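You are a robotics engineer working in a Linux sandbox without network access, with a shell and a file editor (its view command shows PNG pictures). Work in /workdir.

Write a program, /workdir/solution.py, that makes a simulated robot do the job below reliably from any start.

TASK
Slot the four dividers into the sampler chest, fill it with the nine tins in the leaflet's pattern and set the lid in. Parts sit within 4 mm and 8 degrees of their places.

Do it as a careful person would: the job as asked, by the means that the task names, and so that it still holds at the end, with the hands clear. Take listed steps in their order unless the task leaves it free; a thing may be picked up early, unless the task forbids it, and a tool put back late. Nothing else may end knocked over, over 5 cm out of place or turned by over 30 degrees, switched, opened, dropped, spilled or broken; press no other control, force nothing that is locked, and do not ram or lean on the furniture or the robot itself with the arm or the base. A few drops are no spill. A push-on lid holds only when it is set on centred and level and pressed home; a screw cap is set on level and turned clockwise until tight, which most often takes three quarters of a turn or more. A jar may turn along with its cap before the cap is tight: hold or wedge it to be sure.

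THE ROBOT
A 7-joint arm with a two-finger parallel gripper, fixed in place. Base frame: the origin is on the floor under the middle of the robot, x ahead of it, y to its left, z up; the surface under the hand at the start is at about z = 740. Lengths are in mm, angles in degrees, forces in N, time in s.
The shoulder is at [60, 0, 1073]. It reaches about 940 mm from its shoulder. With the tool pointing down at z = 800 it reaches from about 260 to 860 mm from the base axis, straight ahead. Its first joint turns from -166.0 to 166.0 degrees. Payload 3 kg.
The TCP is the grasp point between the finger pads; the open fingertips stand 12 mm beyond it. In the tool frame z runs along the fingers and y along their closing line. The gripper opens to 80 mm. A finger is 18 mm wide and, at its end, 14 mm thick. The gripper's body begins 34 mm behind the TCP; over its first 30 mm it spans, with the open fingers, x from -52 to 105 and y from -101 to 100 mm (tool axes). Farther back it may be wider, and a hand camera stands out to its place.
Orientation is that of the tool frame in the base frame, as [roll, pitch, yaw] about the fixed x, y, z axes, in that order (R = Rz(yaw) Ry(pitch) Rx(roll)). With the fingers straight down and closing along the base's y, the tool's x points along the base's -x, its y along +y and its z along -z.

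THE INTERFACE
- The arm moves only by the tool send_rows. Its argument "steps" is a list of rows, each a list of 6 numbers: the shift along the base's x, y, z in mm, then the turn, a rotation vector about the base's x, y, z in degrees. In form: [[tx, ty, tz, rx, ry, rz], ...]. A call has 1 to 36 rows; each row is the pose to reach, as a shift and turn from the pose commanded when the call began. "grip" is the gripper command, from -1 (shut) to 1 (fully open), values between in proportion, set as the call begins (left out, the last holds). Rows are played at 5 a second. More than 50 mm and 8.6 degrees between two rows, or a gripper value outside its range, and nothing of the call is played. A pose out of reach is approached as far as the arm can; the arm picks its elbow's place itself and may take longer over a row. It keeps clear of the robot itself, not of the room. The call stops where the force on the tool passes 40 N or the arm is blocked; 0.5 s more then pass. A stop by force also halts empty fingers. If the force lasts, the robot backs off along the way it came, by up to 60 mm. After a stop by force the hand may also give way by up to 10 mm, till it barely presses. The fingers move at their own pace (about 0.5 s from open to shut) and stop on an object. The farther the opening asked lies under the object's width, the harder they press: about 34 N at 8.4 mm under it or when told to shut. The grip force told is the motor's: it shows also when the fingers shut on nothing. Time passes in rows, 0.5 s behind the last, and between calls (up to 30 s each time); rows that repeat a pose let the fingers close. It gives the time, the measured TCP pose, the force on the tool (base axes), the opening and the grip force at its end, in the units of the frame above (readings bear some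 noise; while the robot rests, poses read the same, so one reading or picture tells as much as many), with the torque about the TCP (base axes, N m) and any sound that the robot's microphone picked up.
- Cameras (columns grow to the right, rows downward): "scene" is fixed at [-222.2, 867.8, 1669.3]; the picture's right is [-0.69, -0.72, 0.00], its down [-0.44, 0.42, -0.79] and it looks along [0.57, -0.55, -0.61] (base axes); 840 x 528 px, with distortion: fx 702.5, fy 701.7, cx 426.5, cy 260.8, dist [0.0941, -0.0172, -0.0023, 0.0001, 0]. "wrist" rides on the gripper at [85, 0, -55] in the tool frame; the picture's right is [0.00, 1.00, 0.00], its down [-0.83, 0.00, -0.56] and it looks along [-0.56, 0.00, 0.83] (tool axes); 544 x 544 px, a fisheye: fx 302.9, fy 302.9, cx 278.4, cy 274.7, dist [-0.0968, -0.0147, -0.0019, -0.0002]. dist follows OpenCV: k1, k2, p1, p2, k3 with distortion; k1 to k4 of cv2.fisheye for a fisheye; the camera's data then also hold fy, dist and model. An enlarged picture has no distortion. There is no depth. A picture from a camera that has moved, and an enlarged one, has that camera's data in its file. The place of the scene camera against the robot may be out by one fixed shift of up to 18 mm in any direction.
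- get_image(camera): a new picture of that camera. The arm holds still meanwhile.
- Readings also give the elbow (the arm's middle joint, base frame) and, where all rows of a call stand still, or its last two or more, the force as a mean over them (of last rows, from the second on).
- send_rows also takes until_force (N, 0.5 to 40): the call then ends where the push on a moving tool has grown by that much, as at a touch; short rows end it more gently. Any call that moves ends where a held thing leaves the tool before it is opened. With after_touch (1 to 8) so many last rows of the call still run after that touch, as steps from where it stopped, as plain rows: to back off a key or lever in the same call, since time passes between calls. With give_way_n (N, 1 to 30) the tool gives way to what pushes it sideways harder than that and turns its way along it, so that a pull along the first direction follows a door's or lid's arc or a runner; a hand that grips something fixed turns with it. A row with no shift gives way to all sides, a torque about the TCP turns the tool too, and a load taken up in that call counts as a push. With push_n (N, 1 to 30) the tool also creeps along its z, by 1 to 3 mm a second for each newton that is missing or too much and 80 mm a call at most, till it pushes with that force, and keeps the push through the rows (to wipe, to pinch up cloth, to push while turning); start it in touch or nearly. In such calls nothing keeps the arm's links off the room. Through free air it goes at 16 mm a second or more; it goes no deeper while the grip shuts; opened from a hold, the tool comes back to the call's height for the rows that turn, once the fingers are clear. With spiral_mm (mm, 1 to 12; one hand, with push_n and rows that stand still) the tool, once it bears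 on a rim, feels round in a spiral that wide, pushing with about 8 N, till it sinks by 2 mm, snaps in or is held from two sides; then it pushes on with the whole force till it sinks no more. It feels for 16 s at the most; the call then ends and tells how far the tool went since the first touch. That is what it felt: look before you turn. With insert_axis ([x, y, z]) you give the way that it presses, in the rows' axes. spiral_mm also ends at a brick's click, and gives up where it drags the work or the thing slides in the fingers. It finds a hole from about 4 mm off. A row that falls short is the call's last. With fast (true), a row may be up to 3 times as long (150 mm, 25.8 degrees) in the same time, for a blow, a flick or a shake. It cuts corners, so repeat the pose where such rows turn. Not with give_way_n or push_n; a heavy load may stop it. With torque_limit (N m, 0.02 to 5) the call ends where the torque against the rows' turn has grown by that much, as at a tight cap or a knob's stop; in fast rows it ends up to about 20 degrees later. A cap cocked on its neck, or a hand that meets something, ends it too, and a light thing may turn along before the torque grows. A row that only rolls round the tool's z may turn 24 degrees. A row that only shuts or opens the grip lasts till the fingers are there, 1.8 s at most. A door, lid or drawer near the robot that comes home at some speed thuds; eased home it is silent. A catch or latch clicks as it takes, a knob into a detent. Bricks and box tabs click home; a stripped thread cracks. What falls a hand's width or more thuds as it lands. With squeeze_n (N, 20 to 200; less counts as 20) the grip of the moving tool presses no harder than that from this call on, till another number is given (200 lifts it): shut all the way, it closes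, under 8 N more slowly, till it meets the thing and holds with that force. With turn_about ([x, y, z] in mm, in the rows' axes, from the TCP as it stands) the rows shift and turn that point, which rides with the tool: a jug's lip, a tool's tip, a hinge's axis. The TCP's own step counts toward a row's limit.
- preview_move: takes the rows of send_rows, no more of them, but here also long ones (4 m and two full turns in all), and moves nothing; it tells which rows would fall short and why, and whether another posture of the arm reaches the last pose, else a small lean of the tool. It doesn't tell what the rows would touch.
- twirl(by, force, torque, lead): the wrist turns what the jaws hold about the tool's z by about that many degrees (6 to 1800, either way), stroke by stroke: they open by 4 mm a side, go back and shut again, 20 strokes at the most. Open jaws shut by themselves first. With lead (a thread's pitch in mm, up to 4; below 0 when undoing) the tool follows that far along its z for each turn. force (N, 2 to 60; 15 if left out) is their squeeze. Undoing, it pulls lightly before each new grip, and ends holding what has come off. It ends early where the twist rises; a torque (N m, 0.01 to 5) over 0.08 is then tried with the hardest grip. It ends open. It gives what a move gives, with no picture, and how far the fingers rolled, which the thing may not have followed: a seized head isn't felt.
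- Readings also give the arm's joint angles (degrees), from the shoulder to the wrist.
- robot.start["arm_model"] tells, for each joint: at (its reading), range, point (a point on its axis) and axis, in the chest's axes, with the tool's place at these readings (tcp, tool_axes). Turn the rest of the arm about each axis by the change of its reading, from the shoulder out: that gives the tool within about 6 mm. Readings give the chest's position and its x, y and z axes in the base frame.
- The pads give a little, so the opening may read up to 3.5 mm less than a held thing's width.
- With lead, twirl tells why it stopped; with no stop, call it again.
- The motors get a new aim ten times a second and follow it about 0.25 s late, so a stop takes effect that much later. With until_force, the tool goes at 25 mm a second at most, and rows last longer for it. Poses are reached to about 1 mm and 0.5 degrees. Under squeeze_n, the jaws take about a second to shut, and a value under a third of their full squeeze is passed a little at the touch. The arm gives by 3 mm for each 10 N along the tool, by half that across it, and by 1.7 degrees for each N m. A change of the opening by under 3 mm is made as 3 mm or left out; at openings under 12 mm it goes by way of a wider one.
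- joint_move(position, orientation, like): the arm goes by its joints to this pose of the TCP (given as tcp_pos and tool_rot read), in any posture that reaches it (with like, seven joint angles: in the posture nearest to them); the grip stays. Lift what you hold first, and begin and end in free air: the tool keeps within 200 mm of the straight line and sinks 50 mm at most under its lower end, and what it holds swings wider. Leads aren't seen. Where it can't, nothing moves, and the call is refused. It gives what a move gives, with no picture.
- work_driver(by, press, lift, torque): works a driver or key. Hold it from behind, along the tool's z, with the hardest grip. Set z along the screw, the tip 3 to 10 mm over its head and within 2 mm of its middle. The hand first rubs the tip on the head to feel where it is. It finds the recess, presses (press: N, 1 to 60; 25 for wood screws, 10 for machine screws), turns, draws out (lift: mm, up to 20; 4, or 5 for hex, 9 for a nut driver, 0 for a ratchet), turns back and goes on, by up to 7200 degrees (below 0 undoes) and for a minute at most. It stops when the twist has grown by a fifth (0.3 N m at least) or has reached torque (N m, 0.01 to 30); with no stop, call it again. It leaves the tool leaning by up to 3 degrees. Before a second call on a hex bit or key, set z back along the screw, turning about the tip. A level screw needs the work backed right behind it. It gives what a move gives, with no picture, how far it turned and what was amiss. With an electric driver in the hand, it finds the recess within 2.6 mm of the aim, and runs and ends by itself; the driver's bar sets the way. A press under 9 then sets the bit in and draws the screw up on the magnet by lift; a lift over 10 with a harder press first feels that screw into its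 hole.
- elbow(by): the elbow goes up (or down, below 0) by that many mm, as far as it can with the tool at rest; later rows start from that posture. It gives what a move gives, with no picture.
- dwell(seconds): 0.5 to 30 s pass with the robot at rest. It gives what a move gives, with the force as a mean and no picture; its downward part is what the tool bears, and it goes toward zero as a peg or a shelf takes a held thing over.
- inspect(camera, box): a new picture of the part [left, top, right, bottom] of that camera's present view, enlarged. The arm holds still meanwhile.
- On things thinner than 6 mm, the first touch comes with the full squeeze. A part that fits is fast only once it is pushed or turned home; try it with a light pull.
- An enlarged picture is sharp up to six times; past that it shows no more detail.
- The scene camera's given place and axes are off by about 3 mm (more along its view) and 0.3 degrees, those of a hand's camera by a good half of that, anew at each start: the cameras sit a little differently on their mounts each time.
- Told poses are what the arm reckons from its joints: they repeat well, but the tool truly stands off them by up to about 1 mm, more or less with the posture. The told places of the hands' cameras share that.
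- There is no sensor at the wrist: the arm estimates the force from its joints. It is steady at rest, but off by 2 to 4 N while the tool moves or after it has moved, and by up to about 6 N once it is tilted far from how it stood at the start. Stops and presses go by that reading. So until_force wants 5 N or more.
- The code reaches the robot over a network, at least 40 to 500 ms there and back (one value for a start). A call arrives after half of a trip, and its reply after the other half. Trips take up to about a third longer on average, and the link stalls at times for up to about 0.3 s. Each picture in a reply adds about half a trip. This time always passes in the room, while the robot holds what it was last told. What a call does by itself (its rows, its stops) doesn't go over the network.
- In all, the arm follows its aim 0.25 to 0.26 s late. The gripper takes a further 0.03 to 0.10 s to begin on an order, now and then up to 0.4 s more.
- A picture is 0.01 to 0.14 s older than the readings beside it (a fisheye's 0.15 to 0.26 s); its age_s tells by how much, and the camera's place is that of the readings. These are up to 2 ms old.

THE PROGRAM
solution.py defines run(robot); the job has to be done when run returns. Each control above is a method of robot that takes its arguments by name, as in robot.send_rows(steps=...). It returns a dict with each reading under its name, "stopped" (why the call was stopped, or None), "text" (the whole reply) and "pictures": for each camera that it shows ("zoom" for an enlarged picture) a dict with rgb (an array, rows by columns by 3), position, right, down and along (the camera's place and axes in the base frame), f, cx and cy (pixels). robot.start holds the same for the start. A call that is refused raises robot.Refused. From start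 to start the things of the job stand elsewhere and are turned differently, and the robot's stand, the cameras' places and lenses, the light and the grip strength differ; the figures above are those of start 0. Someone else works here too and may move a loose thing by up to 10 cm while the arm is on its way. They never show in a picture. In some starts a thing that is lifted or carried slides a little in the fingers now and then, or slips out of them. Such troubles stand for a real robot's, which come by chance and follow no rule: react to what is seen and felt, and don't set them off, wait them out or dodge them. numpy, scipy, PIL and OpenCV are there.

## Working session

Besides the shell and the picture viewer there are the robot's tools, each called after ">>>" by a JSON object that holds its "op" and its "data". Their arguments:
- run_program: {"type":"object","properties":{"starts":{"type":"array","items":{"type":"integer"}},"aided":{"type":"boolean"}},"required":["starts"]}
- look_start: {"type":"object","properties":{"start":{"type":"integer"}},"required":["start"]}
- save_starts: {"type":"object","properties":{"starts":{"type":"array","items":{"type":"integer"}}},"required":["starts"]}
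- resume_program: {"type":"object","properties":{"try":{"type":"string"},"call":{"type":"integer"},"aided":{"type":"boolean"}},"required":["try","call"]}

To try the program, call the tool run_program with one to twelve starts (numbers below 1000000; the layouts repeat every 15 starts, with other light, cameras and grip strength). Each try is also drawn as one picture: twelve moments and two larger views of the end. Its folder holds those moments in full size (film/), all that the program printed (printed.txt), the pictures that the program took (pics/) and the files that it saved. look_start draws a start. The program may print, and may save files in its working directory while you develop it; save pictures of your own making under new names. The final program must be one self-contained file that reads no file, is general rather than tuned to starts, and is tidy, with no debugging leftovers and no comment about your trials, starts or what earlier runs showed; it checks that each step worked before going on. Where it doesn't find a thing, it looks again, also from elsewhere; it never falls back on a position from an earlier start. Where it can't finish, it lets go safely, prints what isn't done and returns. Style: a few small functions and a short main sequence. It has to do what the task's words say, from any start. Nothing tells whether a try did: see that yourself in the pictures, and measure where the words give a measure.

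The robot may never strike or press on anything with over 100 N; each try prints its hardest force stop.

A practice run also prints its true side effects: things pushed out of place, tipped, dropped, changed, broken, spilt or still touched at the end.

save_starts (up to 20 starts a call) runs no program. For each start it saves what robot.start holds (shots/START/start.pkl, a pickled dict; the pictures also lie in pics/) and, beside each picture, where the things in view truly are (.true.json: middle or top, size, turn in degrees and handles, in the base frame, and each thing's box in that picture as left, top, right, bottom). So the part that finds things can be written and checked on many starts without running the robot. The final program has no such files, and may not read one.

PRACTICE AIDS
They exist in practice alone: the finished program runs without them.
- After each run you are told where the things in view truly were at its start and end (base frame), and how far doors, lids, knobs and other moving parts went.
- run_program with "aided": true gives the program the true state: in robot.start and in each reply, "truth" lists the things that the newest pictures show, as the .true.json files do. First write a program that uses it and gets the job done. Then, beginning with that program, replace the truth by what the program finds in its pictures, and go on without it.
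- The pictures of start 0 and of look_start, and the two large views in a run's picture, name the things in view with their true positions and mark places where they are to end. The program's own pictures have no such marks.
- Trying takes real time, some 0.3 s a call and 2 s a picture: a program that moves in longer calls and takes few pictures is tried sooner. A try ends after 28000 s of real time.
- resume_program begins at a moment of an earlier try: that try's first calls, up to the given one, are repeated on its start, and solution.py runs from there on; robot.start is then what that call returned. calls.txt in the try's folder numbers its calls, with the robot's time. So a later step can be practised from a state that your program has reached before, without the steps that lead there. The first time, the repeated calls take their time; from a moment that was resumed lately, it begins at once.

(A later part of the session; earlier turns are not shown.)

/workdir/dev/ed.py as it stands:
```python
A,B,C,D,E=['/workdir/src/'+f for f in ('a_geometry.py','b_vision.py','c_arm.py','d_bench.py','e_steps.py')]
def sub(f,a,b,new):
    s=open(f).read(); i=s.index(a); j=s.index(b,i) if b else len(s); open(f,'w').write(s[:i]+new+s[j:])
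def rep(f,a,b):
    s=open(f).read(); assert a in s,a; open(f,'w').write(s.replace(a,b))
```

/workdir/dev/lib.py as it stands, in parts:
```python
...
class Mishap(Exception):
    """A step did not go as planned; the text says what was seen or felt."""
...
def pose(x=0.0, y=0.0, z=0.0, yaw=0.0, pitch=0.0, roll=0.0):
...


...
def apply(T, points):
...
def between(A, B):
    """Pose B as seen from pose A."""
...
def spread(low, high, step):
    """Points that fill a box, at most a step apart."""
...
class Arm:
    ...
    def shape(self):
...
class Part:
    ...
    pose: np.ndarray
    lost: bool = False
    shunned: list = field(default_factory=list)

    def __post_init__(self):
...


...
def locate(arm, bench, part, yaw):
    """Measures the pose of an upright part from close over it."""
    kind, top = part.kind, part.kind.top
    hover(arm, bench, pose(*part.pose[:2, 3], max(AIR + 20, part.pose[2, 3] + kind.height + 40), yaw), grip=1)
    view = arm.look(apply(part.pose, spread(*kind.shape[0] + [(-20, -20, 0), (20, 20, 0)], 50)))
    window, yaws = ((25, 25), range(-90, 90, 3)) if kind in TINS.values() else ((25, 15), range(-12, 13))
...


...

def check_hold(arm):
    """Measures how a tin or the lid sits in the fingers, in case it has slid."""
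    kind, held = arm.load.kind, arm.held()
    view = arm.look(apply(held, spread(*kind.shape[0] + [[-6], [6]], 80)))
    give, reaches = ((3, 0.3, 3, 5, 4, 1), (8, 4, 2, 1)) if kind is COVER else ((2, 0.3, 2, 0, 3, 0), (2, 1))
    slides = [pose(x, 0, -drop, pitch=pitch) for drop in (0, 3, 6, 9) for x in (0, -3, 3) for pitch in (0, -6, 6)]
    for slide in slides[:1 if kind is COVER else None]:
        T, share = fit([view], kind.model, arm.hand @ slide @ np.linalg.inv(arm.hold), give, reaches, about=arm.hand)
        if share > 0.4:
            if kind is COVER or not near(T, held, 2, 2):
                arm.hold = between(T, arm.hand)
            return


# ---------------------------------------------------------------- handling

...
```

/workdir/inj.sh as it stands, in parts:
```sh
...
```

View /tmp/a.png

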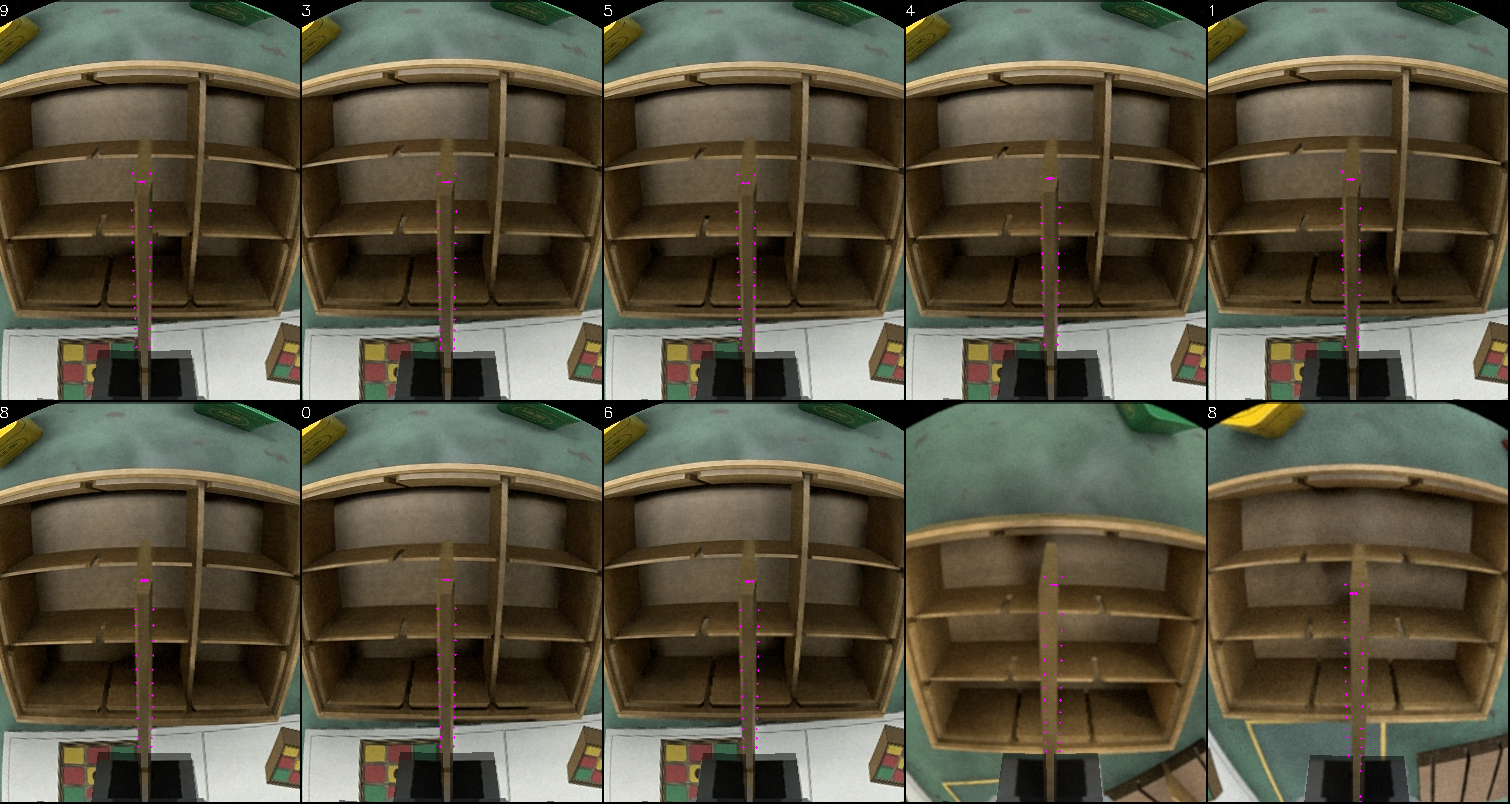

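```bash
cd /workdir; for f in runs/016_*/trace.txt; do grep -A40 "lower_into \[ *-\?0\. *-\?0\. *66" $f | grep -A2 "^check_hold" | grep fit | awk '{printf "%s ", $NF}'; done; echo; cat > /tmp/e1.py <<'E'
from ed import *
sub(E,'def check_hold','# ---------------------------------------------------------------- handling','''def check_hold(arm):
    """Looks at a tin or the lid in the fingers. The lid's hold is measured; what has slid far is gripped anew, once."""
    part, held = arm.load, arm.held()
    view = arm.look(apply(held, spread(*part.kind.shape[0] + [[-6], [6]], 80)))
    give, reaches = ((3, 0.3, 3, 5, 4, 1), (8, 4, 2, 1)) if part.kind is COVER else ((1, 0.5, 1, 0.5, 1, 0.5), (3, 3))
    T, share = fit([view], part.kind.model, held, give, reaches, about=arm.hand)
    if share < 0.42 and not part.slid:
        part.slid = True
        raise Mishap("it has slid in the fingers")
    if share > 0.42 and part.kind is COVER:
        arm.hold = between(T, arm.hand)


''')
rep(D,'''    lost: bool = False
''','''    lost: bool = False
    slid: bool = False
''')
rep(E,'''    """Measures the pose of an upright part from close over it."""
    kind, top = part.kind, part.kind.top
    hover(arm, bench, pose(*part.pose[:2, 3], max(AIR + 20, part.pose[2, 3] + kind.height + 40), yaw), grip=1)
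''','''    """Measures the pose of an upright part from close over it; a divider from between its ends."""
    kind, top = part.kind, part.kind.top
    station = pose(*part.pose[:2, 3], max(AIR + 20, part.pose[2, 3] + kind.height + 40), yaw)
    hover(arm, bench, station @ pose(22 if kind in DIVIDERS else 0), grip=1)
''')
E
PYTHONPATH=dev python3 /tmp/e1.py; ./inj.sh "CHANCES=dict(divider=0.45,tin=0,lid=0); ROWS=(3,12); STEPS=(0,1,2,3); OFFSET=0"; cd dev; python3 - <<'E'
from ld import *
print(Part(COVER,np.eye(4),True))
E
```

```text
0.84 0.75 0.89 0.39 0.73 0.62 0.69 0.58 0.76 0.66 0.70 0.96 
1293 lines
Part(kind=Kind(name='lid', colour='gold', shape=array([[[-86.5, -71.5,   0. ],
        [ 86.5,  71.5,   4. ]],

       [[-12.5, -12.5,   0. ],
        [ 12.5,  12.5,  30. ]]]), outline=array([[[-80.15, -70.15,   4.  ],
        [  0.  ,  -1.  ,   0.  ],
        [  0.  ,   0.  ,   1.  ],
        [  0.  ,   0.  ,   0.  ],
        [  1.  ,   0.3 ,  -0.6 ]],

       [[-77.18, -70.15,   4.  ],
        [  0.  ,  -1.  ,   0.  ],
        [  0.  ,   0.  ,   1.  ],
        [  0.  ,   0.  ,   0.  ],
        [  1.  ,   0.3 ,  -0.6 ]],

       [[-74.21, -70.15,   4.  ],
        [  0.  ,  -1.  ,   0.  ],
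        [  0.  ,   0.  ,   1.  ],
        [  0.  ,   0.  ,   0.  ],
        [  1.  ,   0.3 ,  -0.6 ]],

       ...,

       [[ 80.3 ,  54.42,   4.  ],
        [ -1.  ,   0.  ,   0.  ],
        [  0.  ,   0.  ,   1.  ],
        [  0.  ,   0.  ,   0.  ],
        [  1.  ,   0.3 ,  -0.6 ]],

       [[ 80.3 ,  57.36,   4.  ],
        [ -1.  ,   0.  ,   0.  ],
        [  0.  ,   0.  ,   1.  ],
        [  0.  ,   0.  ,   0.  ],
        [  1.  ,   0.3 ,  -0.6 ]],

       [[ 80.3 ,  60.3 ,   4.  ],
        [ -1.  ,   0.  ,   0.  ],
        [  0.  ,   0.  ,   1.  ],
        [  0.  ,   0.  ,   0.  ],
        [  1.  ,   0.3 ,  -0.6 ]]], shape=(388, 5, 3)), marks=array([], shape=(0, 5, 3), dtype=float64), holds=[Hold(spot=array([[ 1.,  0.,  0.,  0.],
       [ 0.,  1.,  0.,  0.],
       [ 0.,  0.,  1., 30.],
       [ 0.,  0.,  0.,  1.]]), hand=array([[ 1.,  0.,  0.,  0.],
       [ 0.,  1.,  0.,  0.],
       [ 0.,  0.,  1., -8.],
       [ 0.,  0.,  0.,  1.]]), width=25.0, cost=0.0), Hold(spot=array([[ 0.87, -0.5 ,  0.  ,  0.  ],
       [ 0.5 ,  0.87,  0.  ,  0.  ],
       [ 0.  ,  0.  ,  1.  , 30.  ],
       [ 0.  ,  0.  ,  0.  ,  1.  ]]), hand=array([[ 1.,  0.,  0.,  0.],
       [ 0.,  1.,  0.,  0.],
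       [ 0.,  0.,  1., -8.],
       [ 0.,  0.,  0.,  1.]]), width=25.0, cost=0.0), Hold(spot=array([[ 0.5 , -0.87,  0.  ,  0.  ],
       [ 0.87,  0.5 ,  0.  ,  0.  ],
       [ 0.  ,  0.  ,  1.  , 30.  ],
       [ 0.  ,  0.  ,  0.  ,  1.  ]]), hand=array([[ 1.,  0.,  0.,  0.],
       [ 0.,  1.,  0.,  0.],
       [ 0.,  0.,  1., -8.],
       [ 0.,  0.,  0.,  1.]]), width=25.0, cost=0.0), Hold(spot=array([[ 0., -1.,  0.,  0.],
       [ 1.,  0.,  0.,  0.],
       [ 0.,  0.,  1., 30.],
       [ 0.,  0.,  0.,  1.]]), hand=array([[ 1.,  0.,  0.,  0.],
       [ 0.,  1.,  0.,  0.],
       [ 0.,  0.,  1., -8.],
       [ 0.,  0.,  0.,  1.]]), width=25.0, cost=0.0), Hold(spot=array([[-0.5 , -0.87,  0.  ,  0.  ],
       [ 0.87, -0.5 ,  0.  ,  0.  ],
       [ 0.  ,  0.  ,  1.  , 30.  ],
       [ 0.  ,  0.  ,  0.  ,  1.  ]]), hand=array([[ 1.,  0.,  0.,  0.],
       [ 0.,  1.,  0.,  0.],
       [ 0.,  0.,  1., -8.],
       [ 0.,  0.,  0.,  1.]]), width=25.0, cost=0.0), Hold(spot=array([[-0.87, -0.5 ,  0.  ,  0.  ],
       [ 0.5 , -0.87,  0.  ,  0.  ],
       [ 0.  ,  0.  ,  1.  , 30.  ],
       [ 0.  ,  0.  ,  0.  ,  1.  ]]), hand=array([[ 1.,  0.,  0.,  0.],
       [ 0.,  1.,  0.,  0.],
       [ 0.,  0.,  1., -8.],
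       [ 0.,  0.,  0.,  1.]]), width=25.0, cost=0.0), Hold(spot=array([[-1., -0.,  0.,  0.],
       [ 0., -1.,  0.,  0.],
       [ 0.,  0.,  1., 30.],
       [ 0.,  0.,  0.,  1.]]), hand=array([[ 1.,  0.,  0.,  0.],
       [ 0.,  1.,  0.,  0.],
       [ 0.,  0.,  1., -8.],
       [ 0.,  0.,  0.,  1.]]), width=25.0, cost=0.0), Hold(spot=array([[-0.87,  0.5 ,  0.  ,  0.  ],
       [-0.5 , -0.87,  0.  ,  0.  ],
       [ 0.  ,  0.  ,  1.  , 30.  ],
       [ 0.  ,  0.  ,  0.  ,  1.  ]]), hand=array([[ 1.,  0.,  0.,  0.],
       [ 0.,  1.,  0.,  0.],
       [ 0.,  0.,  1., -8.],
       [ 0.,  0.,  0.,  1.]]), width=25.0, cost=0.0), Hold(spot=array([[-0.5 ,  0.87,  0.  ,  0.  ],
       [-0.87, -0.5 ,  0.  ,  0.  ],
       [ 0.  ,  0.  ,  1.  , 30.  ],
       [ 0.  ,  0.  ,  0.  ,  1.  ]]), hand=array([[ 1.,  0.,  0.,  0.],
       [ 0.,  1.,  0.,  0.],
       [ 0.,  0.,  1., -8.],
       [ 0.,  0.,  0.,  1.]]), width=25.0, cost=0.0), Hold(spot=array([[-0.,  1.,  0.,  0.],
       [-1., -0.,  0.,  0.],
       [ 0.,  0.,  1., 30.],
       [ 0.,  0.,  0.,  1.]]), hand=array([[ 1.,  0.,  0.,  0.],
       [ 0.,  1.,  0.,  0.],
       [ 0.,  0.,  1., -8.],
       [ 0.,  0.,  0.,  1.]]), width=25.0, cost=0.0), Hold(spot=array([[ 0.5 ,  0.87,  0.  ,  0.  ],
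       [-0.87,  0.5 ,  0.  ,  0.  ],
       [ 0.  ,  0.  ,  1.  , 30.  ],
       [ 0.  ,  0.  ,  0.  ,  1.  ]]), hand=array([[ 1.,  0.,  0.,  0.],
       [ 0.,  1.,  0.,  0.],
       [ 0.,  0.,  1., -8.],
       [ 0.,  0.,  0.,  1.]]), width=25.0, cost=0.0), Hold(spot=array([[ 0.87,  0.5 ,  0.  ,  0.  ],
       [-0.5 ,  0.87,  0.  ,  0.  ],
       [ 0.  ,  0.  ,  1.  , 30.  ],
       [ 0.  ,  0.  ,  0.  ,  1.  ]]), hand=array([[ 1.,  0.,  0.,  0.],
       [ 0.,  1.,  0.,  0.],
       [ 0.,  0.,  1., -8.],
       [ 0.,  0.,  0.,  1.]]), width=25.0, cost=0.0), Hold(spot=array([[ 1.,  0.,  0.,  0.],
       [ 0.,  1.,  0.,  0.],
       [ 0.,  0.,  1., 30.],
       [ 0.,  0.,  0.,  1.]]), hand=array([[ 0.98,  0.  ,  0.21,  0.  ],
       [ 0.  ,  1.  ,  0.  ,  0.  ],
       [-0.21,  0.  ,  0.98, -6.39],
       [ 0.  ,  0.  ,  0.  ,  1.  ]]), width=25.0, cost=0.4), Hold(spot=array([[ 0.87, -0.5 ,  0.  ,  0.  ],
       [ 0.5 ,  0.87,  0.  ,  0.  ],
       [ 0.  ,  0.  ,  1.  , 30.  ],
       [ 0.  ,  0.  ,  0.  ,  1.  ]]), hand=array([[ 0.98,  0.  ,  0.21,  0.  ],
       [ 0.  ,  1.  ,  0.  ,  0.  ],
       [-0.21,  0.  ,  0.98, -6.39],
       [ 0.  ,  0.  ,  0.  ,  1.  ]]), width=25.0, cost=0.4), Hold(spot=array([[ 0.5 , -0.87,  0.  ,  0.  ],
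       [ 0.87,  0.5 ,  0.  ,  0.  ],
       [ 0.  ,  0.  ,  1.  , 30.  ],
       [ 0.  ,  0.  ,  0.  ,  1.  ]]), hand=array([[ 0.98,  0.  ,  0.21,  0.  ],
       [ 0.  ,  1.  ,  0.  ,  0.  ],
       [-0.21,  0.  ,  0.98, -6.39],
       [ 0.  ,  0.  ,  0.  ,  1.  ]]), width=25.0, cost=0.4), Hold(spot=array([[ 0., -1.,  0.,  0.],
       [ 1.,  0.,  0.,  0.],
       [ 0.,  0.,  1., 30.],
       [ 0.,  0.,  0.,  1.]]), hand=array([[ 0.98,  0.  ,  0.21,  0.  ],
       [ 0.  ,  1.  ,  0.  ,  0.  ],
       [-0.21,  0.  ,  0.98, -6.39],
       [ 0.  ,  0.  ,  0.  ,  1.  ]]), width=25.0, cost=0.4), Hold(spot=array([[-0.5 , -0.87,  0.  ,  0.  ],
       [ 0.87, -0.5 ,  0.  ,  0.  ],
       [ 0.  ,  0.  ,  1.  , 30.  ],
       [ 0.  ,  0.  ,  0.  ,  1.  ]]), hand=array([[ 0.98,  0.  ,  0.21,  0.  ],
       [ 0.  ,  1.  ,  0.  ,  0.  ],
       [-0.21,  0.  ,  0.98, -6.39],
       [ 0.  ,  0.  ,  0.  ,  1.  ]]), width=25.0, cost=0.4), Hold(spot=array([[-0.87, -0.5 ,  0.  ,  0.  ],
       [ 0.5 , -0.87,  0.  ,  0.  ],
       [ 0.  ,  0.  ,  1.  , 30.  ],
       [ 0.  ,  0.  ,  0.  ,  1.  ]]), hand=array([[ 0.98,  0.  ,  0.21,  0.  ],
       [ 0.  ,  1.  ,  0.  ,  0.  ],
       [-0.21,  0.  ,  0.98, -6.39],
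       [ 0.  ,  0.  ,  0.  ,  1.  ]]), width=25.0, cost=0.4), Hold(spot=array([[-1., -0.,  0.,  0.],
       [ 0., -1.,  0.,  0.],
       [ 0.,  0.,  1., 30.],
       [ 0.,  0.,  0.,  1.]]), hand=array([[ 0.98,  0.  ,  0.21,  0.  ],
       [ 0.  ,  1.  ,  0.  ,  0.  ],
       [-0.21,  0.  ,  0.98, -6.39],
       [ 0.  ,  0.  ,  0.  ,  1.  ]]), width=25.0, cost=0.4), Hold(spot=array([[-0.87,  0.5 ,  0.  ,  0.  ],
       [-0.5 , -0.87,  0.  ,  0.  ],
       [ 0.  ,  0.  ,  1.  , 30.  ],
       [ 0.  ,  0.  ,  0.  ,  1.  ]]), hand=array([[ 0.98,  0.  ,  0.21,  0.  ],
       [ 0.  ,  1.  ,  0.  ,  0.  ],
       [-0.21,  0.  ,  0.98, -6.39],
       [ 0.  ,  0.  ,  0.  ,  1.  ]]), width=25.0, cost=0.4), Hold(spot=array([[-0.5 ,  0.87,  0.  ,  0.  ],
       [-0.87, -0.5 ,  0.  ,  0.  ],
       [ 0.  ,  0.  ,  1.  , 30.  ],
       [ 0.  ,  0.  ,  0.  ,  1.  ]]), hand=array([[ 0.98,  0.  ,  0.21,  0.  ],
       [ 0.  ,  1.  ,  0.  ,  0.  ],
       [-0.21,  0.  ,  0.98, -6.39],
       [ 0.  ,  0.  ,  0.  ,  1.  ]]), width=25.0, cost=0.4), Hold(spot=array([[-0.,  1.,  0.,  0.],
       [-1., -0.,  0.,  0.],
       [ 0.,  0.,  1., 30.],
       [ 0.,  0.,  0.,  1.]]), hand=array([[ 0.98,  0.  ,  0.21,  0.  ],
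       [ 0.  ,  1.  ,  0.  ,  0.  ],
       [-0.21,  0.  ,  0.98, -6.39],
       [ 0.  ,  0.  ,  0.  ,  1.  ]]), width=25.0, cost=0.4), Hold(spot=array([[ 0.5 ,  0.87,  0.  ,  0.  ],
       [-0.87,  0.5 ,  0.  ,  0.  ],
       [ 0.  ,  0.  ,  1.  , 30.  ],
       [ 0.  ,  0.  ,  0.  ,  1.  ]]), hand=array([[ 0.98,  0.  ,  0.21,  0.  ],
       [ 0.  ,  1.  ,  0.  ,  0.  ],
       [-0.21,  0.  ,  0.98, -6.39],
       [ 0.  ,  0.  ,  0.  ,  1.  ]]), width=25.0, cost=0.4), Hold(spot=array([[ 0.87,  0.5 ,  0.  ,  0.  ],
       [-0.5 ,  0.87,  0.  ,  0.  ],
       [ 0.  ,  0.  ,  1.  , 30.  ],
       [ 0.  ,  0.  ,  0.  ,  1.  ]]), hand=array([[ 0.98,  0.  ,  0.21,  0.  ],
       [ 0.  ,  1.  ,  0.  ,  0.  ],
       [-0.21,  0.  ,  0.98, -6.39],
       [ 0.  ,  0.  ,  0.  ,  1.  ]]), width=25.0, cost=0.4), Hold(spot=array([[ 1.,  0.,  0.,  0.],
       [ 0.,  1.,  0.,  0.],
       [ 0.,  0.,  1., 30.],
       [ 0.,  0.,  0.,  1.]]), hand=array([[ 0.93,  0.  ,  0.37,  0.  ],
       [ 0.  ,  1.  ,  0.  ,  0.  ],
       [-0.37,  0.  ,  0.93, -5.5 ],
       [ 0.  ,  0.  ,  0.  ,  1.  ]]), width=25.0, cost=0.7333333333333333), Hold(spot=array([[ 0.87, -0.5 ,  0.  ,  0.  ],
       [ 0.5 ,  0.87,  0.  ,  0.  ],
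       [ 0.  ,  0.  ,  1.  , 30.  ],
       [ 0.  ,  0.  ,  0.  ,  1.  ]]), hand=array([[ 0.93,  0.  ,  0.37,  0.  ],
       [ 0.  ,  1.  ,  0.  ,  0.  ],
       [-0.37,  0.  ,  0.93, -5.5 ],
       [ 0.  ,  0.  ,  0.  ,  1.  ]]), width=25.0, cost=0.7333333333333333), Hold(spot=array([[ 0.5 , -0.87,  0.  ,  0.  ],
       [ 0.87,  0.5 ,  0.  ,  0.  ],
       [ 0.  ,  0.  ,  1.  , 30.  ],
       [ 0.  ,  0.  ,  0.  ,  1.  ]]), hand=array([[ 0.93,  0.  ,  0.37,  0.  ],
       [ 0.  ,  1.  ,  0.  ,  0.  ],
       [-0.37,  0.  ,  0.93, -5.5 ],
       [ 0.  ,  0.  ,  0.  ,  1.  ]]), width=25.0, cost=0.7333333333333333), Hold(spot=array([[ 0., -1.,  0.,  0.],
       [ 1.,  0.,  0.,  0.],
       [ 0.,  0.,  1., 30.],
       [ 0.,  0.,  0.,  1.]]), hand=array([[ 0.93,  0.  ,  0.37,  0.  ],
       [ 0.  ,  1.  ,  0.  ,  0.  ],
       [-0.37,  0.  ,  0.93, -5.5 ],
       [ 0.  ,  0.  ,  0.  ,  1.  ]]), width=25.0, cost=0.7333333333333333), Hold(spot=array([[-0.5 , -0.87,  0.  ,  0.  ],
       [ 0.87, -0.5 ,  0.  ,  0.  ],
       [ 0.  ,  0.  ,  1.  , 30.  ],
       [ 0.  ,  0.  ,  0.  ,  1.  ]]), hand=array([[ 0.93,  0.  ,  0.37,  0.  ],
       [ 0.  ,  1.  ,  0.  ,  0.  ],
       [-0.37,  0.  ,  0.93, -5.5 ],
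       [ 0.  ,  0.  ,  0.  ,  1.  ]]), width=25.0, cost=0.7333333333333333), Hold(spot=array([[-0.87, -0.5 ,  0.  ,  0.  ],
       [ 0.5 , -0.87,  0.  ,  0.  ],
       [ 0.  ,  0.  ,  1.  , 30.  ],
       [ 0.  ,  0.  ,  0.  ,  1.  ]]), hand=array([[ 0.93,  0.  ,  0.37,  0.  ],
       [ 0.  ,  1.  ,  0.  ,  0.  ],
       [-0.37,  0.  ,  0.93, -5.5 ],
       [ 0.  ,  0.  ,  0.  ,  1.  ]]), width=25.0, cost=0.7333333333333333), Hold(spot=array([[-1., -0.,  0.,  0.],
       [ 0., -1.,  0.,  0.],
       [ 0.,  0.,  1., 30.],
       [ 0.,  0.,  0.,  1.]]), hand=array([[ 0.93,  0.  ,  0.37,  0.  ],
       [ 0.  ,  1.  ,  0.  ,  0.  ],
       [-0.37,  0.  ,  0.93, -5.5 ],
       [ 0.  ,  0.  ,  0.  ,  1.  ]]), width=25.0, cost=0.7333333333333333), Hold(spot=array([[-0.87,  0.5 ,  0.  ,  0.  ],
       [-0.5 , -0.87,  0.  ,  0.  ],
       [ 0.  ,  0.  ,  1.  , 30.  ],
       [ 0.  ,  0.  ,  0.  ,  1.  ]]), hand=array([[ 0.93,  0.  ,  0.37,  0.  ],
       [ 0.  ,  1.  ,  0.  ,  0.  ],
       [-0.37,  0.  ,  0.93, -5.5 ],
       [ 0.  ,  0.  ,  0.  ,  1.  ]]), width=25.0, cost=0.7333333333333333), Hold(spot=array([[-0.5 ,  0.87,  0.  ,  0.  ],
       [-0.87, -0.5 ,  0.  ,  0.  ],
       [ 0.  ,  0.  ,  1.  , 30.  ],
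       [ 0.  ,  0.  ,  0.  ,  1.  ]]), hand=array([[ 0.93,  0.  ,  0.37,  0.  ],
       [ 0.  ,  1.  ,  0.  ,  0.  ],
       [-0.37,  0.  ,  0.93, -5.5 ],
       [ 0.  ,  0.  ,  0.  ,  1.  ]]), width=25.0, cost=0.7333333333333333), Hold(spot=array([[-0.,  1.,  0.,  0.],
       [-1., -0.,  0.,  0.],
       [ 0.,  0.,  1., 30.],
       [ 0.,  0.,  0.,  1.]]), hand=array([[ 0.93,  0.  ,  0.37,  0.  ],
       [ 0.  ,  1.  ,  0.  ,  0.  ],
       [-0.37,  0.  ,  0.93, -5.5 ],
       [ 0.  ,  0.  ,  0.  ,  1.  ]]), width=25.0, cost=0.7333333333333333), Hold(spot=array([[ 0.5 ,  0.87,  0.  ,  0.  ],
       [-0.87,  0.5 ,  0.  ,  0.  ],
       [ 0.  ,  0.  ,  1.  , 30.  ],
       [ 0.  ,  0.  ,  0.  ,  1.  ]]), hand=array([[ 0.93,  0.  ,  0.37,  0.  ],
       [ 0.  ,  1.  ,  0.  ,  0.  ],
       [-0.37,  0.  ,  0.93, -5.5 ],
       [ 0.  ,  0.  ,  0.  ,  1.  ]]), width=25.0, cost=0.7333333333333333), Hold(spot=array([[ 0.87,  0.5 ,  0.  ,  0.  ],
       [-0.5 ,  0.87,  0.  ,  0.  ],
       [ 0.  ,  0.  ,  1.  , 30.  ],
       [ 0.  ,  0.  ,  0.  ,  1.  ]]), hand=array([[ 0.93,  0.  ,  0.37,  0.  ],
       [ 0.  ,  1.  ,  0.  ,  0.  ],
       [-0.37,  0.  ,  0.93, -5.5 ],
       [ 0.  ,  0.  ,  0.  ,  1.  ]]), width=25.0, cost=0.7333333333333333), Hold(spot=array([[ 1.,  0.,  0.,  0.],
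       [ 0.,  1.,  0.,  0.],
       [ 0.,  0.,  1., 30.],
       [ 0.,  0.,  0.,  1.]]), hand=array([[ 0.98,  0.  , -0.21,  0.  ],
       [ 0.  ,  1.  ,  0.  ,  0.  ],
       [ 0.21,  0.  ,  0.98, -6.39],
       [ 0.  ,  0.  ,  0.  ,  1.  ]]), width=25.0, cost=0.8), Hold(spot=array([[ 0.87, -0.5 ,  0.  ,  0.  ],
       [ 0.5 ,  0.87,  0.  ,  0.  ],
       [ 0.  ,  0.  ,  1.  , 30.  ],
       [ 0.  ,  0.  ,  0.  ,  1.  ]]), hand=array([[ 0.98,  0.  , -0.21,  0.  ],
       [ 0.  ,  1.  ,  0.  ,  0.  ],
       [ 0.21,  0.  ,  0.98, -6.39],
       [ 0.  ,  0.  ,  0.  ,  1.  ]]), width=25.0, cost=0.8), Hold(spot=array([[ 0.5 , -0.87,  0.  ,  0.  ],
       [ 0.87,  0.5 ,  0.  ,  0.  ],
       [ 0.  ,  0.  ,  1.  , 30.  ],
       [ 0.  ,  0.  ,  0.  ,  1.  ]]), hand=array([[ 0.98,  0.  , -0.21,  0.  ],
       [ 0.  ,  1.  ,  0.  ,  0.  ],
       [ 0.21,  0.  ,  0.98, -6.39],
       [ 0.  ,  0.  ,  0.  ,  1.  ]]), width=25.0, cost=0.8), Hold(spot=array([[ 0., -1.,  0.,  0.],
       [ 1.,  0.,  0.,  0.],
       [ 0.,  0.,  1., 30.],
       [ 0.,  0.,  0.,  1.]]), hand=array([[ 0.98,  0.  , -0.21,  0.  ],
       [ 0.  ,  1.  ,  0.  ,  0.  ],
       [ 0.21,  0.  ,  0.98, -6.39],
       [ 0.  ,  0.  ,  0.  ,  1.  ]]), width=25.0, cost=0.8), Hold(spot=array([[-0.5 , -0.87,  0.  ,  0.  ],
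       [ 0.87, -0.5 ,  0.  ,  0.  ],
       [ 0.  ,  0.  ,  1.  , 30.  ],
       [ 0.  ,  0.  ,  0.  ,  1.  ]]), hand=array([[ 0.98,  0.  , -0.21,  0.  ],
       [ 0.  ,  1.  ,  0.  ,  0.  ],
       [ 0.21,  0.  ,  0.98, -6.39],
       [ 0.  ,  0.  ,  0.  ,  1.  ]]), width=25.0, cost=0.8), Hold(spot=array([[-0.87, -0.5 ,  0.  ,  0.  ],
       [ 0.5 , -0.87,  0.  ,  0.  ],
       [ 0.  ,  0.  ,  1.  , 30.  ],
       [ 0.  ,  0.  ,  0.  ,  1.  ]]), hand=array([[ 0.98,  0.  , -0.21,  0.  ],
       [ 0.  ,  1.  ,  0.  ,  0.  ],
       [ 0.21,  0.  ,  0.98, -6.39],
       [ 0.  ,  0.  ,  0.  ,  1.  ]]), width=25.0, cost=0.8), Hold(spot=array([[-1., -0.,  0.,  0.],
       [ 0., -1.,  0.,  0.],
       [ 0.,  0.,  1., 30.],
< truncated lines 298-1093 >
...0.],
       [-1., -0.,  0.,  0.],
       [ 0.,  0.,  1., 30.],
       [ 0.,  0.,  0.,  1.]]), hand=array([[ 0.79,  0.  ,  0.62,  0.  ],
       [ 0.  ,  1.  ,  0.  ,  0.  ],
       [-0.62,  0.  ,  0.79,  3.  ],
       [ 0.  ,  0.  ,  0.  ,  1.  ]]), width=25.0, cost=3.2666666666666666), Hold(spot=array([[ 0.5 ,  0.87,  0.  ,  0.  ],
       [-0.87,  0.5 ,  0.  ,  0.  ],
       [ 0.  ,  0.  ,  1.  , 30.  ],
       [ 0.  ,  0.  ,  0.  ,  1.  ]]), hand=array([[ 0.79,  0.  ,  0.62,  0.  ],
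       [ 0.  ,  1.  ,  0.  ,  0.  ],
       [-0.62,  0.  ,  0.79,  3.  ],
       [ 0.  ,  0.  ,  0.  ,  1.  ]]), width=25.0, cost=3.2666666666666666), Hold(spot=array([[ 0.87,  0.5 ,  0.  ,  0.  ],
       [-0.5 ,  0.87,  0.  ,  0.  ],
       [ 0.  ,  0.  ,  1.  , 30.  ],
       [ 0.  ,  0.  ,  0.  ,  1.  ]]), hand=array([[ 0.79,  0.  ,  0.62,  0.  ],
       [ 0.  ,  1.  ,  0.  ,  0.  ],
       [-0.62,  0.  ,  0.79,  3.  ],
       [ 0.  ,  0.  ,  0.  ,  1.  ]]), width=25.0, cost=3.2666666666666666), Hold(spot=array([[ 1.,  0.,  0.,  0.],
       [ 0.,  1.,  0.,  0.],
       [ 0.,  0.,  1., 30.],
       [ 0.,  0.,  0.,  1.]]), hand=array([[ 0.93,  0.  , -0.37,  0.  ],
       [ 0.  ,  1.  ,  0.  ,  0.  ],
       [ 0.37,  0.  ,  0.93,  2.5 ],
       [ 0.  ,  0.  ,  0.  ,  1.  ]]), width=25.0, cost=3.466666666666667), Hold(spot=array([[ 0.87, -0.5 ,  0.  ,  0.  ],
       [ 0.5 ,  0.87,  0.  ,  0.  ],
       [ 0.  ,  0.  ,  1.  , 30.  ],
       [ 0.  ,  0.  ,  0.  ,  1.  ]]), hand=array([[ 0.93,  0.  , -0.37,  0.  ],
       [ 0.  ,  1.  ,  0.  ,  0.  ],
       [ 0.37,  0.  ,  0.93,  2.5 ],
       [ 0.  ,  0.  ,  0.  ,  1.  ]]), width=25.0, cost=3.466666666666667), Hold(spot=array([[ 0.5 , -0.87,  0.  ,  0.  ],
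       [ 0.87,  0.5 ,  0.  ,  0.  ],
       [ 0.  ,  0.  ,  1.  , 30.  ],
       [ 0.  ,  0.  ,  0.  ,  1.  ]]), hand=array([[ 0.93,  0.  , -0.37,  0.  ],
       [ 0.  ,  1.  ,  0.  ,  0.  ],
       [ 0.37,  0.  ,  0.93,  2.5 ],
       [ 0.  ,  0.  ,  0.  ,  1.  ]]), width=25.0, cost=3.466666666666667), Hold(spot=array([[ 0., -1.,  0.,  0.],
       [ 1.,  0.,  0.,  0.],
       [ 0.,  0.,  1., 30.],
       [ 0.,  0.,  0.,  1.]]), hand=array([[ 0.93,  0.  , -0.37,  0.  ],
       [ 0.  ,  1.  ,  0.  ,  0.  ],
       [ 0.37,  0.  ,  0.93,  2.5 ],
       [ 0.  ,  0.  ,  0.  ,  1.  ]]), width=25.0, cost=3.466666666666667), Hold(spot=array([[-0.5 , -0.87,  0.  ,  0.  ],
       [ 0.87, -0.5 ,  0.  ,  0.  ],
       [ 0.  ,  0.  ,  1.  , 30.  ],
       [ 0.  ,  0.  ,  0.  ,  1.  ]]), hand=array([[ 0.93,  0.  , -0.37,  0.  ],
       [ 0.  ,  1.  ,  0.  ,  0.  ],
       [ 0.37,  0.  ,  0.93,  2.5 ],
       [ 0.  ,  0.  ,  0.  ,  1.  ]]), width=25.0, cost=3.466666666666667), Hold(spot=array([[-0.87, -0.5 ,  0.  ,  0.  ],
       [ 0.5 , -0.87,  0.  ,  0.  ],
       [ 0.  ,  0.  ,  1.  , 30.  ],
       [ 0.  ,  0.  ,  0.  ,  1.  ]]), hand=array([[ 0.93,  0.  , -0.37,  0.  ],
       [ 0.  ,  1.  ,  0.  ,  0.  ],
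       [ 0.37,  0.  ,  0.93,  2.5 ],
       [ 0.  ,  0.  ,  0.  ,  1.  ]]), width=25.0, cost=3.466666666666667), Hold(spot=array([[-1., -0.,  0.,  0.],
       [ 0., -1.,  0.,  0.],
       [ 0.,  0.,  1., 30.],
       [ 0.,  0.,  0.,  1.]]), hand=array([[ 0.93,  0.  , -0.37,  0.  ],
       [ 0.  ,  1.  ,  0.  ,  0.  ],
       [ 0.37,  0.  ,  0.93,  2.5 ],
       [ 0.  ,  0.  ,  0.  ,  1.  ]]), width=25.0, cost=3.466666666666667), Hold(spot=array([[-0.87,  0.5 ,  0.  ,  0.  ],
       [-0.5 , -0.87,  0.  ,  0.  ],
       [ 0.  ,  0.  ,  1.  , 30.  ],
       [ 0.  ,  0.  ,  0.  ,  1.  ]]), hand=array([[ 0.93,  0.  , -0.37,  0.  ],
       [ 0.  ,  1.  ,  0.  ,  0.  ],
       [ 0.37,  0.  ,  0.93,  2.5 ],
       [ 0.  ,  0.  ,  0.  ,  1.  ]]), width=25.0, cost=3.466666666666667), Hold(spot=array([[-0.5 ,  0.87,  0.  ,  0.  ],
       [-0.87, -0.5 ,  0.  ,  0.  ],
       [ 0.  ,  0.  ,  1.  , 30.  ],
       [ 0.  ,  0.  ,  0.  ,  1.  ]]), hand=array([[ 0.93,  0.  , -0.37,  0.  ],
       [ 0.  ,  1.  ,  0.  ,  0.  ],
       [ 0.37,  0.  ,  0.93,  2.5 ],
       [ 0.  ,  0.  ,  0.  ,  1.  ]]), width=25.0, cost=3.466666666666667), Hold(spot=array([[-0.,  1.,  0.,  0.],
       [-1., -0.,  0.,  0.],
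       [ 0.,  0.,  1., 30.],
       [ 0.,  0.,  0.,  1.]]), hand=array([[ 0.93,  0.  , -0.37,  0.  ],
       [ 0.  ,  1.  ,  0.  ,  0.  ],
       [ 0.37,  0.  ,  0.93,  2.5 ],
       [ 0.  ,  0.  ,  0.  ,  1.  ]]), width=25.0, cost=3.466666666666667), Hold(spot=array([[ 0.5 ,  0.87,  0.  ,  0.  ],
       [-0.87,  0.5 ,  0.  ,  0.  ],
       [ 0.  ,  0.  ,  1.  , 30.  ],
       [ 0.  ,  0.  ,  0.  ,  1.  ]]), hand=array([[ 0.93,  0.  , -0.37,  0.  ],
       [ 0.  ,  1.  ,  0.  ,  0.  ],
       [ 0.37,  0.  ,  0.93,  2.5 ],
       [ 0.  ,  0.  ,  0.  ,  1.  ]]), width=25.0, cost=3.466666666666667), Hold(spot=array([[ 0.87,  0.5 ,  0.  ,  0.  ],
       [-0.5 ,  0.87,  0.  ,  0.  ],
       [ 0.  ,  0.  ,  1.  , 30.  ],
       [ 0.  ,  0.  ,  0.  ,  1.  ]]), hand=array([[ 0.93,  0.  , -0.37,  0.  ],
       [ 0.  ,  1.  ,  0.  ,  0.  ],
       [ 0.37,  0.  ,  0.93,  2.5 ],
       [ 0.  ,  0.  ,  0.  ,  1.  ]]), width=25.0, cost=3.466666666666667), Hold(spot=array([[ 1.,  0.,  0.,  0.],
       [ 0.,  1.,  0.,  0.],
       [ 0.,  0.,  1., 30.],
       [ 0.,  0.,  0.,  1.]]), hand=array([[ 0.71,  0.  ,  0.71,  0.  ],
       [ 0.  ,  1.  ,  0.  ,  0.  ],
       [-0.71,  0.  ,  0.71,  2.85],
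       [ 0.  ,  0.  ,  0.  ,  1.  ]]), width=25.0, cost=3.5), Hold(spot=array([[ 0.87, -0.5 ,  0.  ,  0.  ],
       [ 0.5 ,  0.87,  0.  ,  0.  ],
       [ 0.  ,  0.  ,  1.  , 30.  ],
       [ 0.  ,  0.  ,  0.  ,  1.  ]]), hand=array([[ 0.71,  0.  ,  0.71,  0.  ],
       [ 0.  ,  1.  ,  0.  ,  0.  ],
       [-0.71,  0.  ,  0.71,  2.85],
       [ 0.  ,  0.  ,  0.  ,  1.  ]]), width=25.0, cost=3.5), Hold(spot=array([[ 0.5 , -0.87,  0.  ,  0.  ],
       [ 0.87,  0.5 ,  0.  ,  0.  ],
       [ 0.  ,  0.  ,  1.  , 30.  ],
       [ 0.  ,  0.  ,  0.  ,  1.  ]]), hand=array([[ 0.71,  0.  ,  0.71,  0.  ],
       [ 0.  ,  1.  ,  0.  ,  0.  ],
       [-0.71,  0.  ,  0.71,  2.85],
       [ 0.  ,  0.  ,  0.  ,  1.  ]]), width=25.0, cost=3.5), Hold(spot=array([[ 0., -1.,  0.,  0.],
       [ 1.,  0.,  0.,  0.],
       [ 0.,  0.,  1., 30.],
       [ 0.,  0.,  0.,  1.]]), hand=array([[ 0.71,  0.  ,  0.71,  0.  ],
       [ 0.  ,  1.  ,  0.  ,  0.  ],
       [-0.71,  0.  ,  0.71,  2.85],
       [ 0.  ,  0.  ,  0.  ,  1.  ]]), width=25.0, cost=3.5), Hold(spot=array([[-0.5 , -0.87,  0.  ,  0.  ],
       [ 0.87, -0.5 ,  0.  ,  0.  ],
       [ 0.  ,  0.  ,  1.  , 30.  ],
       [ 0.  ,  0.  ,  0.  ,  1.  ]]), hand=array([[ 0.71,  0.  ,  0.71,  0.  ],
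       [ 0.  ,  1.  ,  0.  ,  0.  ],
       [-0.71,  0.  ,  0.71,  2.85],
       [ 0.  ,  0.  ,  0.  ,  1.  ]]), width=25.0, cost=3.5), Hold(spot=array([[-0.87, -0.5 ,  0.  ,  0.  ],
       [ 0.5 , -0.87,  0.  ,  0.  ],
       [ 0.  ,  0.  ,  1.  , 30.  ],
       [ 0.  ,  0.  ,  0.  ,  1.  ]]), hand=array([[ 0.71,  0.  ,  0.71,  0.  ],
       [ 0.  ,  1.  ,  0.  ,  0.  ],
       [-0.71,  0.  ,  0.71,  2.85],
       [ 0.  ,  0.  ,  0.  ,  1.  ]]), width=25.0, cost=3.5), Hold(spot=array([[-1., -0.,  0.,  0.],
       [ 0., -1.,  0.,  0.],
       [ 0.,  0.,  1., 30.],
       [ 0.,  0.,  0.,  1.]]), hand=array([[ 0.71,  0.  ,  0.71,  0.  ],
       [ 0.  ,  1.  ,  0.  ,  0.  ],
       [-0.71,  0.  ,  0.71,  2.85],
       [ 0.  ,  0.  ,  0.  ,  1.  ]]), width=25.0, cost=3.5), Hold(spot=array([[-0.87,  0.5 ,  0.  ,  0.  ],
       [-0.5 , -0.87,  0.  ,  0.  ],
       [ 0.  ,  0.  ,  1.  , 30.  ],
       [ 0.  ,  0.  ,  0.  ,  1.  ]]), hand=array([[ 0.71,  0.  ,  0.71,  0.  ],
       [ 0.  ,  1.  ,  0.  ,  0.  ],
       [-0.71,  0.  ,  0.71,  2.85],
       [ 0.  ,  0.  ,  0.  ,  1.  ]]), width=25.0, cost=3.5), Hold(spot=array([[-0.5 ,  0.87,  0.  ,  0.  ],
       [-0.87, -0.5 ,  0.  ,  0.  ],
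       [ 0.  ,  0.  ,  1.  , 30.  ],
       [ 0.  ,  0.  ,  0.  ,  1.  ]]), hand=array([[ 0.71,  0.  ,  0.71,  0.  ],
       [ 0.  ,  1.  ,  0.  ,  0.  ],
       [-0.71,  0.  ,  0.71,  2.85],
       [ 0.  ,  0.  ,  0.  ,  1.  ]]), width=25.0, cost=3.5), Hold(spot=array([[-0.,  1.,  0.,  0.],
       [-1., -0.,  0.,  0.],
       [ 0.,  0.,  1., 30.],
       [ 0.,  0.,  0.,  1.]]), hand=array([[ 0.71,  0.  ,  0.71,  0.  ],
       [ 0.  ,  1.  ,  0.  ,  0.  ],
       [-0.71,  0.  ,  0.71,  2.85],
       [ 0.  ,  0.  ,  0.  ,  1.  ]]), width=25.0, cost=3.5), Hold(spot=array([[ 0.5 ,  0.87,  0.  ,  0.  ],
       [-0.87,  0.5 ,  0.  ,  0.  ],
       [ 0.  ,  0.  ,  1.  , 30.  ],
       [ 0.  ,  0.  ,  0.  ,  1.  ]]), hand=array([[ 0.71,  0.  ,  0.71,  0.  ],
       [ 0.  ,  1.  ,  0.  ,  0.  ],
       [-0.71,  0.  ,  0.71,  2.85],
       [ 0.  ,  0.  ,  0.  ,  1.  ]]), width=25.0, cost=3.5), Hold(spot=array([[ 0.87,  0.5 ,  0.  ,  0.  ],
       [-0.5 ,  0.87,  0.  ,  0.  ],
       [ 0.  ,  0.  ,  1.  , 30.  ],
       [ 0.  ,  0.  ,  0.  ,  1.  ]]), hand=array([[ 0.71,  0.  ,  0.71,  0.  ],
       [ 0.  ,  1.  ,  0.  ,  0.  ],
       [-0.71,  0.  ,  0.71,  2.85],
       [ 0.  ,  0.  ,  0.  ,  1.  ]]), width=25.0, cost=3.5), Hold(spot=array([[ 1.,  0.,  0.,  0.],
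       [ 0.,  1.,  0.,  0.],
       [ 0.,  0.,  1., 30.],
       [ 0.,  0.,  0.,  1.]]), hand=array([[ 0.87,  0.  , -0.5 ,  0.  ],
       [ 0.  ,  1.  ,  0.  ,  0.  ],
       [ 0.5 ,  0.  ,  0.87,  2.89],
       [ 0.  ,  0.  ,  0.  ,  1.  ]]), width=25.0, cost=4.0), Hold(spot=array([[ 0.87, -0.5 ,  0.  ,  0.  ],
       [ 0.5 ,  0.87,  0.  ,  0.  ],
       [ 0.  ,  0.  ,  1.  , 30.  ],
       [ 0.  ,  0.  ,  0.  ,  1.  ]]), hand=array([[ 0.87,  0.  , -0.5 ,  0.  ],
       [ 0.  ,  1.  ,  0.  ,  0.  ],
       [ 0.5 ,  0.  ,  0.87,  2.89],
       [ 0.  ,  0.  ,  0.  ,  1.  ]]), width=25.0, cost=4.0), Hold(spot=array([[ 0.5 , -0.87,  0.  ,  0.  ],
       [ 0.87,  0.5 ,  0.  ,  0.  ],
       [ 0.  ,  0.  ,  1.  , 30.  ],
       [ 0.  ,  0.  ,  0.  ,  1.  ]]), hand=array([[ 0.87,  0.  , -0.5 ,  0.  ],
       [ 0.  ,  1.  ,  0.  ,  0.  ],
       [ 0.5 ,  0.  ,  0.87,  2.89],
       [ 0.  ,  0.  ,  0.  ,  1.  ]]), width=25.0, cost=4.0), Hold(spot=array([[ 0., -1.,  0.,  0.],
       [ 1.,  0.,  0.,  0.],
       [ 0.,  0.,  1., 30.],
       [ 0.,  0.,  0.,  1.]]), hand=array([[ 0.87,  0.  , -0.5 ,  0.  ],
       [ 0.  ,  1.  ,  0.  ,  0.  ],
       [ 0.5 ,  0.  ,  0.87,  2.89],
       [ 0.  ,  0.  ,  0.  ,  1.  ]]), width=25.0, cost=4.0), Hold(spot=array([[-0.5 , -0.87,  0.  ,  0.  ],
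       [ 0.87, -0.5 ,  0.  ,  0.  ],
       [ 0.  ,  0.  ,  1.  , 30.  ],
       [ 0.  ,  0.  ,  0.  ,  1.  ]]), hand=array([[ 0.87,  0.  , -0.5 ,  0.  ],
       [ 0.  ,  1.  ,  0.  ,  0.  ],
       [ 0.5 ,  0.  ,  0.87,  2.89],
       [ 0.  ,  0.  ,  0.  ,  1.  ]]), width=25.0, cost=4.0), Hold(spot=array([[-0.87, -0.5 ,  0.  ,  0.  ],
       [ 0.5 , -0.87,  0.  ,  0.  ],
       [ 0.  ,  0.  ,  1.  , 30.  ],
       [ 0.  ,  0.  ,  0.  ,  1.  ]]), hand=array([[ 0.87,  0.  , -0.5 ,  0.  ],
       [ 0.  ,  1.  ,  0.  ,  0.  ],
       [ 0.5 ,  0.  ,  0.87,  2.89],
       [ 0.  ,  0.  ,  0.  ,  1.  ]]), width=25.0, cost=4.0), Hold(spot=array([[-1., -0.,  0.,  0.],
       [ 0., -1.,  0.,  0.],
       [ 0.,  0.,  1., 30.],
       [ 0.,  0.,  0.,  1.]]), hand=array([[ 0.87,  0.  , -0.5 ,  0.  ],
       [ 0.  ,  1.  ,  0.  ,  0.  ],
       [ 0.5 ,  0.  ,  0.87,  2.89],
       [ 0.  ,  0.  ,  0.  ,  1.  ]]), width=25.0, cost=4.0), Hold(spot=array([[-0.87,  0.5 ,  0.  ,  0.  ],
       [-0.5 , -0.87,  0.  ,  0.  ],
       [ 0.  ,  0.  ,  1.  , 30.  ],
       [ 0.  ,  0.  ,  0.  ,  1.  ]]), hand=array([[ 0.87,  0.  , -0.5 ,  0.  ],
       [ 0.  ,  1.  ,  0.  ,  0.  ],
       [ 0.5 ,  0.  ,  0.87,  2.89],
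       [ 0.  ,  0.  ,  0.  ,  1.  ]]), width=25.0, cost=4.0), Hold(spot=array([[-0.5 ,  0.87,  0.  ,  0.  ],
       [-0.87, -0.5 ,  0.  ,  0.  ],
       [ 0.  ,  0.  ,  1.  , 30.  ],
       [ 0.  ,  0.  ,  0.  ,  1.  ]]), hand=array([[ 0.87,  0.  , -0.5 ,  0.  ],
       [ 0.  ,  1.  ,  0.  ,  0.  ],
       [ 0.5 ,  0.  ,  0.87,  2.89],
       [ 0.  ,  0.  ,  0.  ,  1.  ]]), width=25.0, cost=4.0), Hold(spot=array([[-0.,  1.,  0.,  0.],
       [-1., -0.,  0.,  0.],
       [ 0.,  0.,  1., 30.],
       [ 0.,  0.,  0.,  1.]]), hand=array([[ 0.87,  0.  , -0.5 ,  0.  ],
       [ 0.  ,  1.  ,  0.  ,  0.  ],
       [ 0.5 ,  0.  ,  0.87,  2.89],
       [ 0.  ,  0.  ,  0.  ,  1.  ]]), width=25.0, cost=4.0), Hold(spot=array([[ 0.5 ,  0.87,  0.  ,  0.  ],
       [-0.87,  0.5 ,  0.  ,  0.  ],
       [ 0.  ,  0.  ,  1.  , 30.  ],
       [ 0.  ,  0.  ,  0.  ,  1.  ]]), hand=array([[ 0.87,  0.  , -0.5 ,  0.  ],
       [ 0.  ,  1.  ,  0.  ,  0.  ],
       [ 0.5 ,  0.  ,  0.87,  2.89],
       [ 0.  ,  0.  ,  0.  ,  1.  ]]), width=25.0, cost=4.0), Hold(spot=array([[ 0.87,  0.5 ,  0.  ,  0.  ],
       [-0.5 ,  0.87,  0.  ,  0.  ],
       [ 0.  ,  0.  ,  1.  , 30.  ],
       [ 0.  ,  0.  ,  0.  ,  1.  ]]), hand=array([[ 0.87,  0.  , -0.5 ,  0.  ],
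       [ 0.  ,  1.  ,  0.  ,  0.  ],
       [ 0.5 ,  0.  ,  0.87,  2.89],
       [ 0.  ,  0.  ,  0.  ,  1.  ]]), width=25.0, cost=4.0), Hold(spot=array([[ 1.,  0.,  0.,  0.],
       [ 0.,  1.,  0.,  0.],
       [ 0.,  0.,  1., 30.],
       [ 0.,  0.,  0.,  1.]]), hand=array([[ 0.79,  0.  , -0.62,  0.  ],
       [ 0.  ,  1.  ,  0.  ,  0.  ],
       [ 0.62,  0.  ,  0.79,  3.  ],
       [ 0.  ,  0.  ,  0.  ,  1.  ]]), width=25.0, cost=4.533333333333333), Hold(spot=array([[ 0., -1.,  0.,  0.],
       [ 1.,  0.,  0.,  0.],
       [ 0.,  0.,  1., 30.],
       [ 0.,  0.,  0.,  1.]]), hand=array([[ 0.79,  0.  , -0.62,  0.  ],
       [ 0.  ,  1.  ,  0.  ,  0.  ],
       [ 0.62,  0.  ,  0.79,  3.  ],
       [ 0.  ,  0.  ,  0.  ,  1.  ]]), width=25.0, cost=4.533333333333333), Hold(spot=array([[-1., -0.,  0.,  0.],
       [ 0., -1.,  0.,  0.],
       [ 0.,  0.,  1., 30.],
       [ 0.,  0.,  0.,  1.]]), hand=array([[ 0.79,  0.  , -0.62,  0.  ],
       [ 0.  ,  1.  ,  0.  ,  0.  ],
       [ 0.62,  0.  ,  0.79,  3.  ],
       [ 0.  ,  0.  ,  0.  ,  1.  ]]), width=25.0, cost=4.533333333333333), Hold(spot=array([[-0.,  1.,  0.,  0.],
       [-1., -0.,  0.,  0.],
       [ 0.,  0.,  1., 30.],
       [ 0.,  0.,  0.,  1.]]), hand=array([[ 0.79,  0.  , -0.62,  0.  ],
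       [ 0.  ,  1.  ,  0.  ,  0.  ],
       [ 0.62,  0.  ,  0.79,  3.  ],
       [ 0.  ,  0.  ,  0.  ,  1.  ]]), width=25.0, cost=4.533333333333333), Hold(spot=array([[ 0., -1.,  0.,  0.],
       [ 1.,  0.,  0.,  0.],
       [ 0.,  0.,  1., 30.],
       [ 0.,  0.,  0.,  1.]]), hand=array([[ 0.71,  0.  , -0.71,  0.  ],
       [ 0.  ,  1.  ,  0.  ,  0.  ],
       [ 0.71,  0.  ,  0.71,  2.85],
       [ 0.  ,  0.  ,  0.  ,  1.  ]]), width=25.0, cost=5.0), Hold(spot=array([[-0.,  1.,  0.,  0.],
       [-1., -0.,  0.,  0.],
       [ 0.,  0.,  1., 30.],
       [ 0.,  0.,  0.,  1.]]), hand=array([[ 0.71,  0.  , -0.71,  0.  ],
       [ 0.  ,  1.  ,  0.  ,  0.  ],
       [ 0.71,  0.  ,  0.71,  2.85],
       [ 0.  ,  0.  ,  0.  ,  1.  ]]), width=25.0, cost=5.0)]), pose=array([[1., 0., 0., 0.],
       [0., 1., 0., 0.],
       [0., 0., 1., 0.],
       [0., 0., 0., 1.]]), lost=True, slid=False, shunned=[])
```

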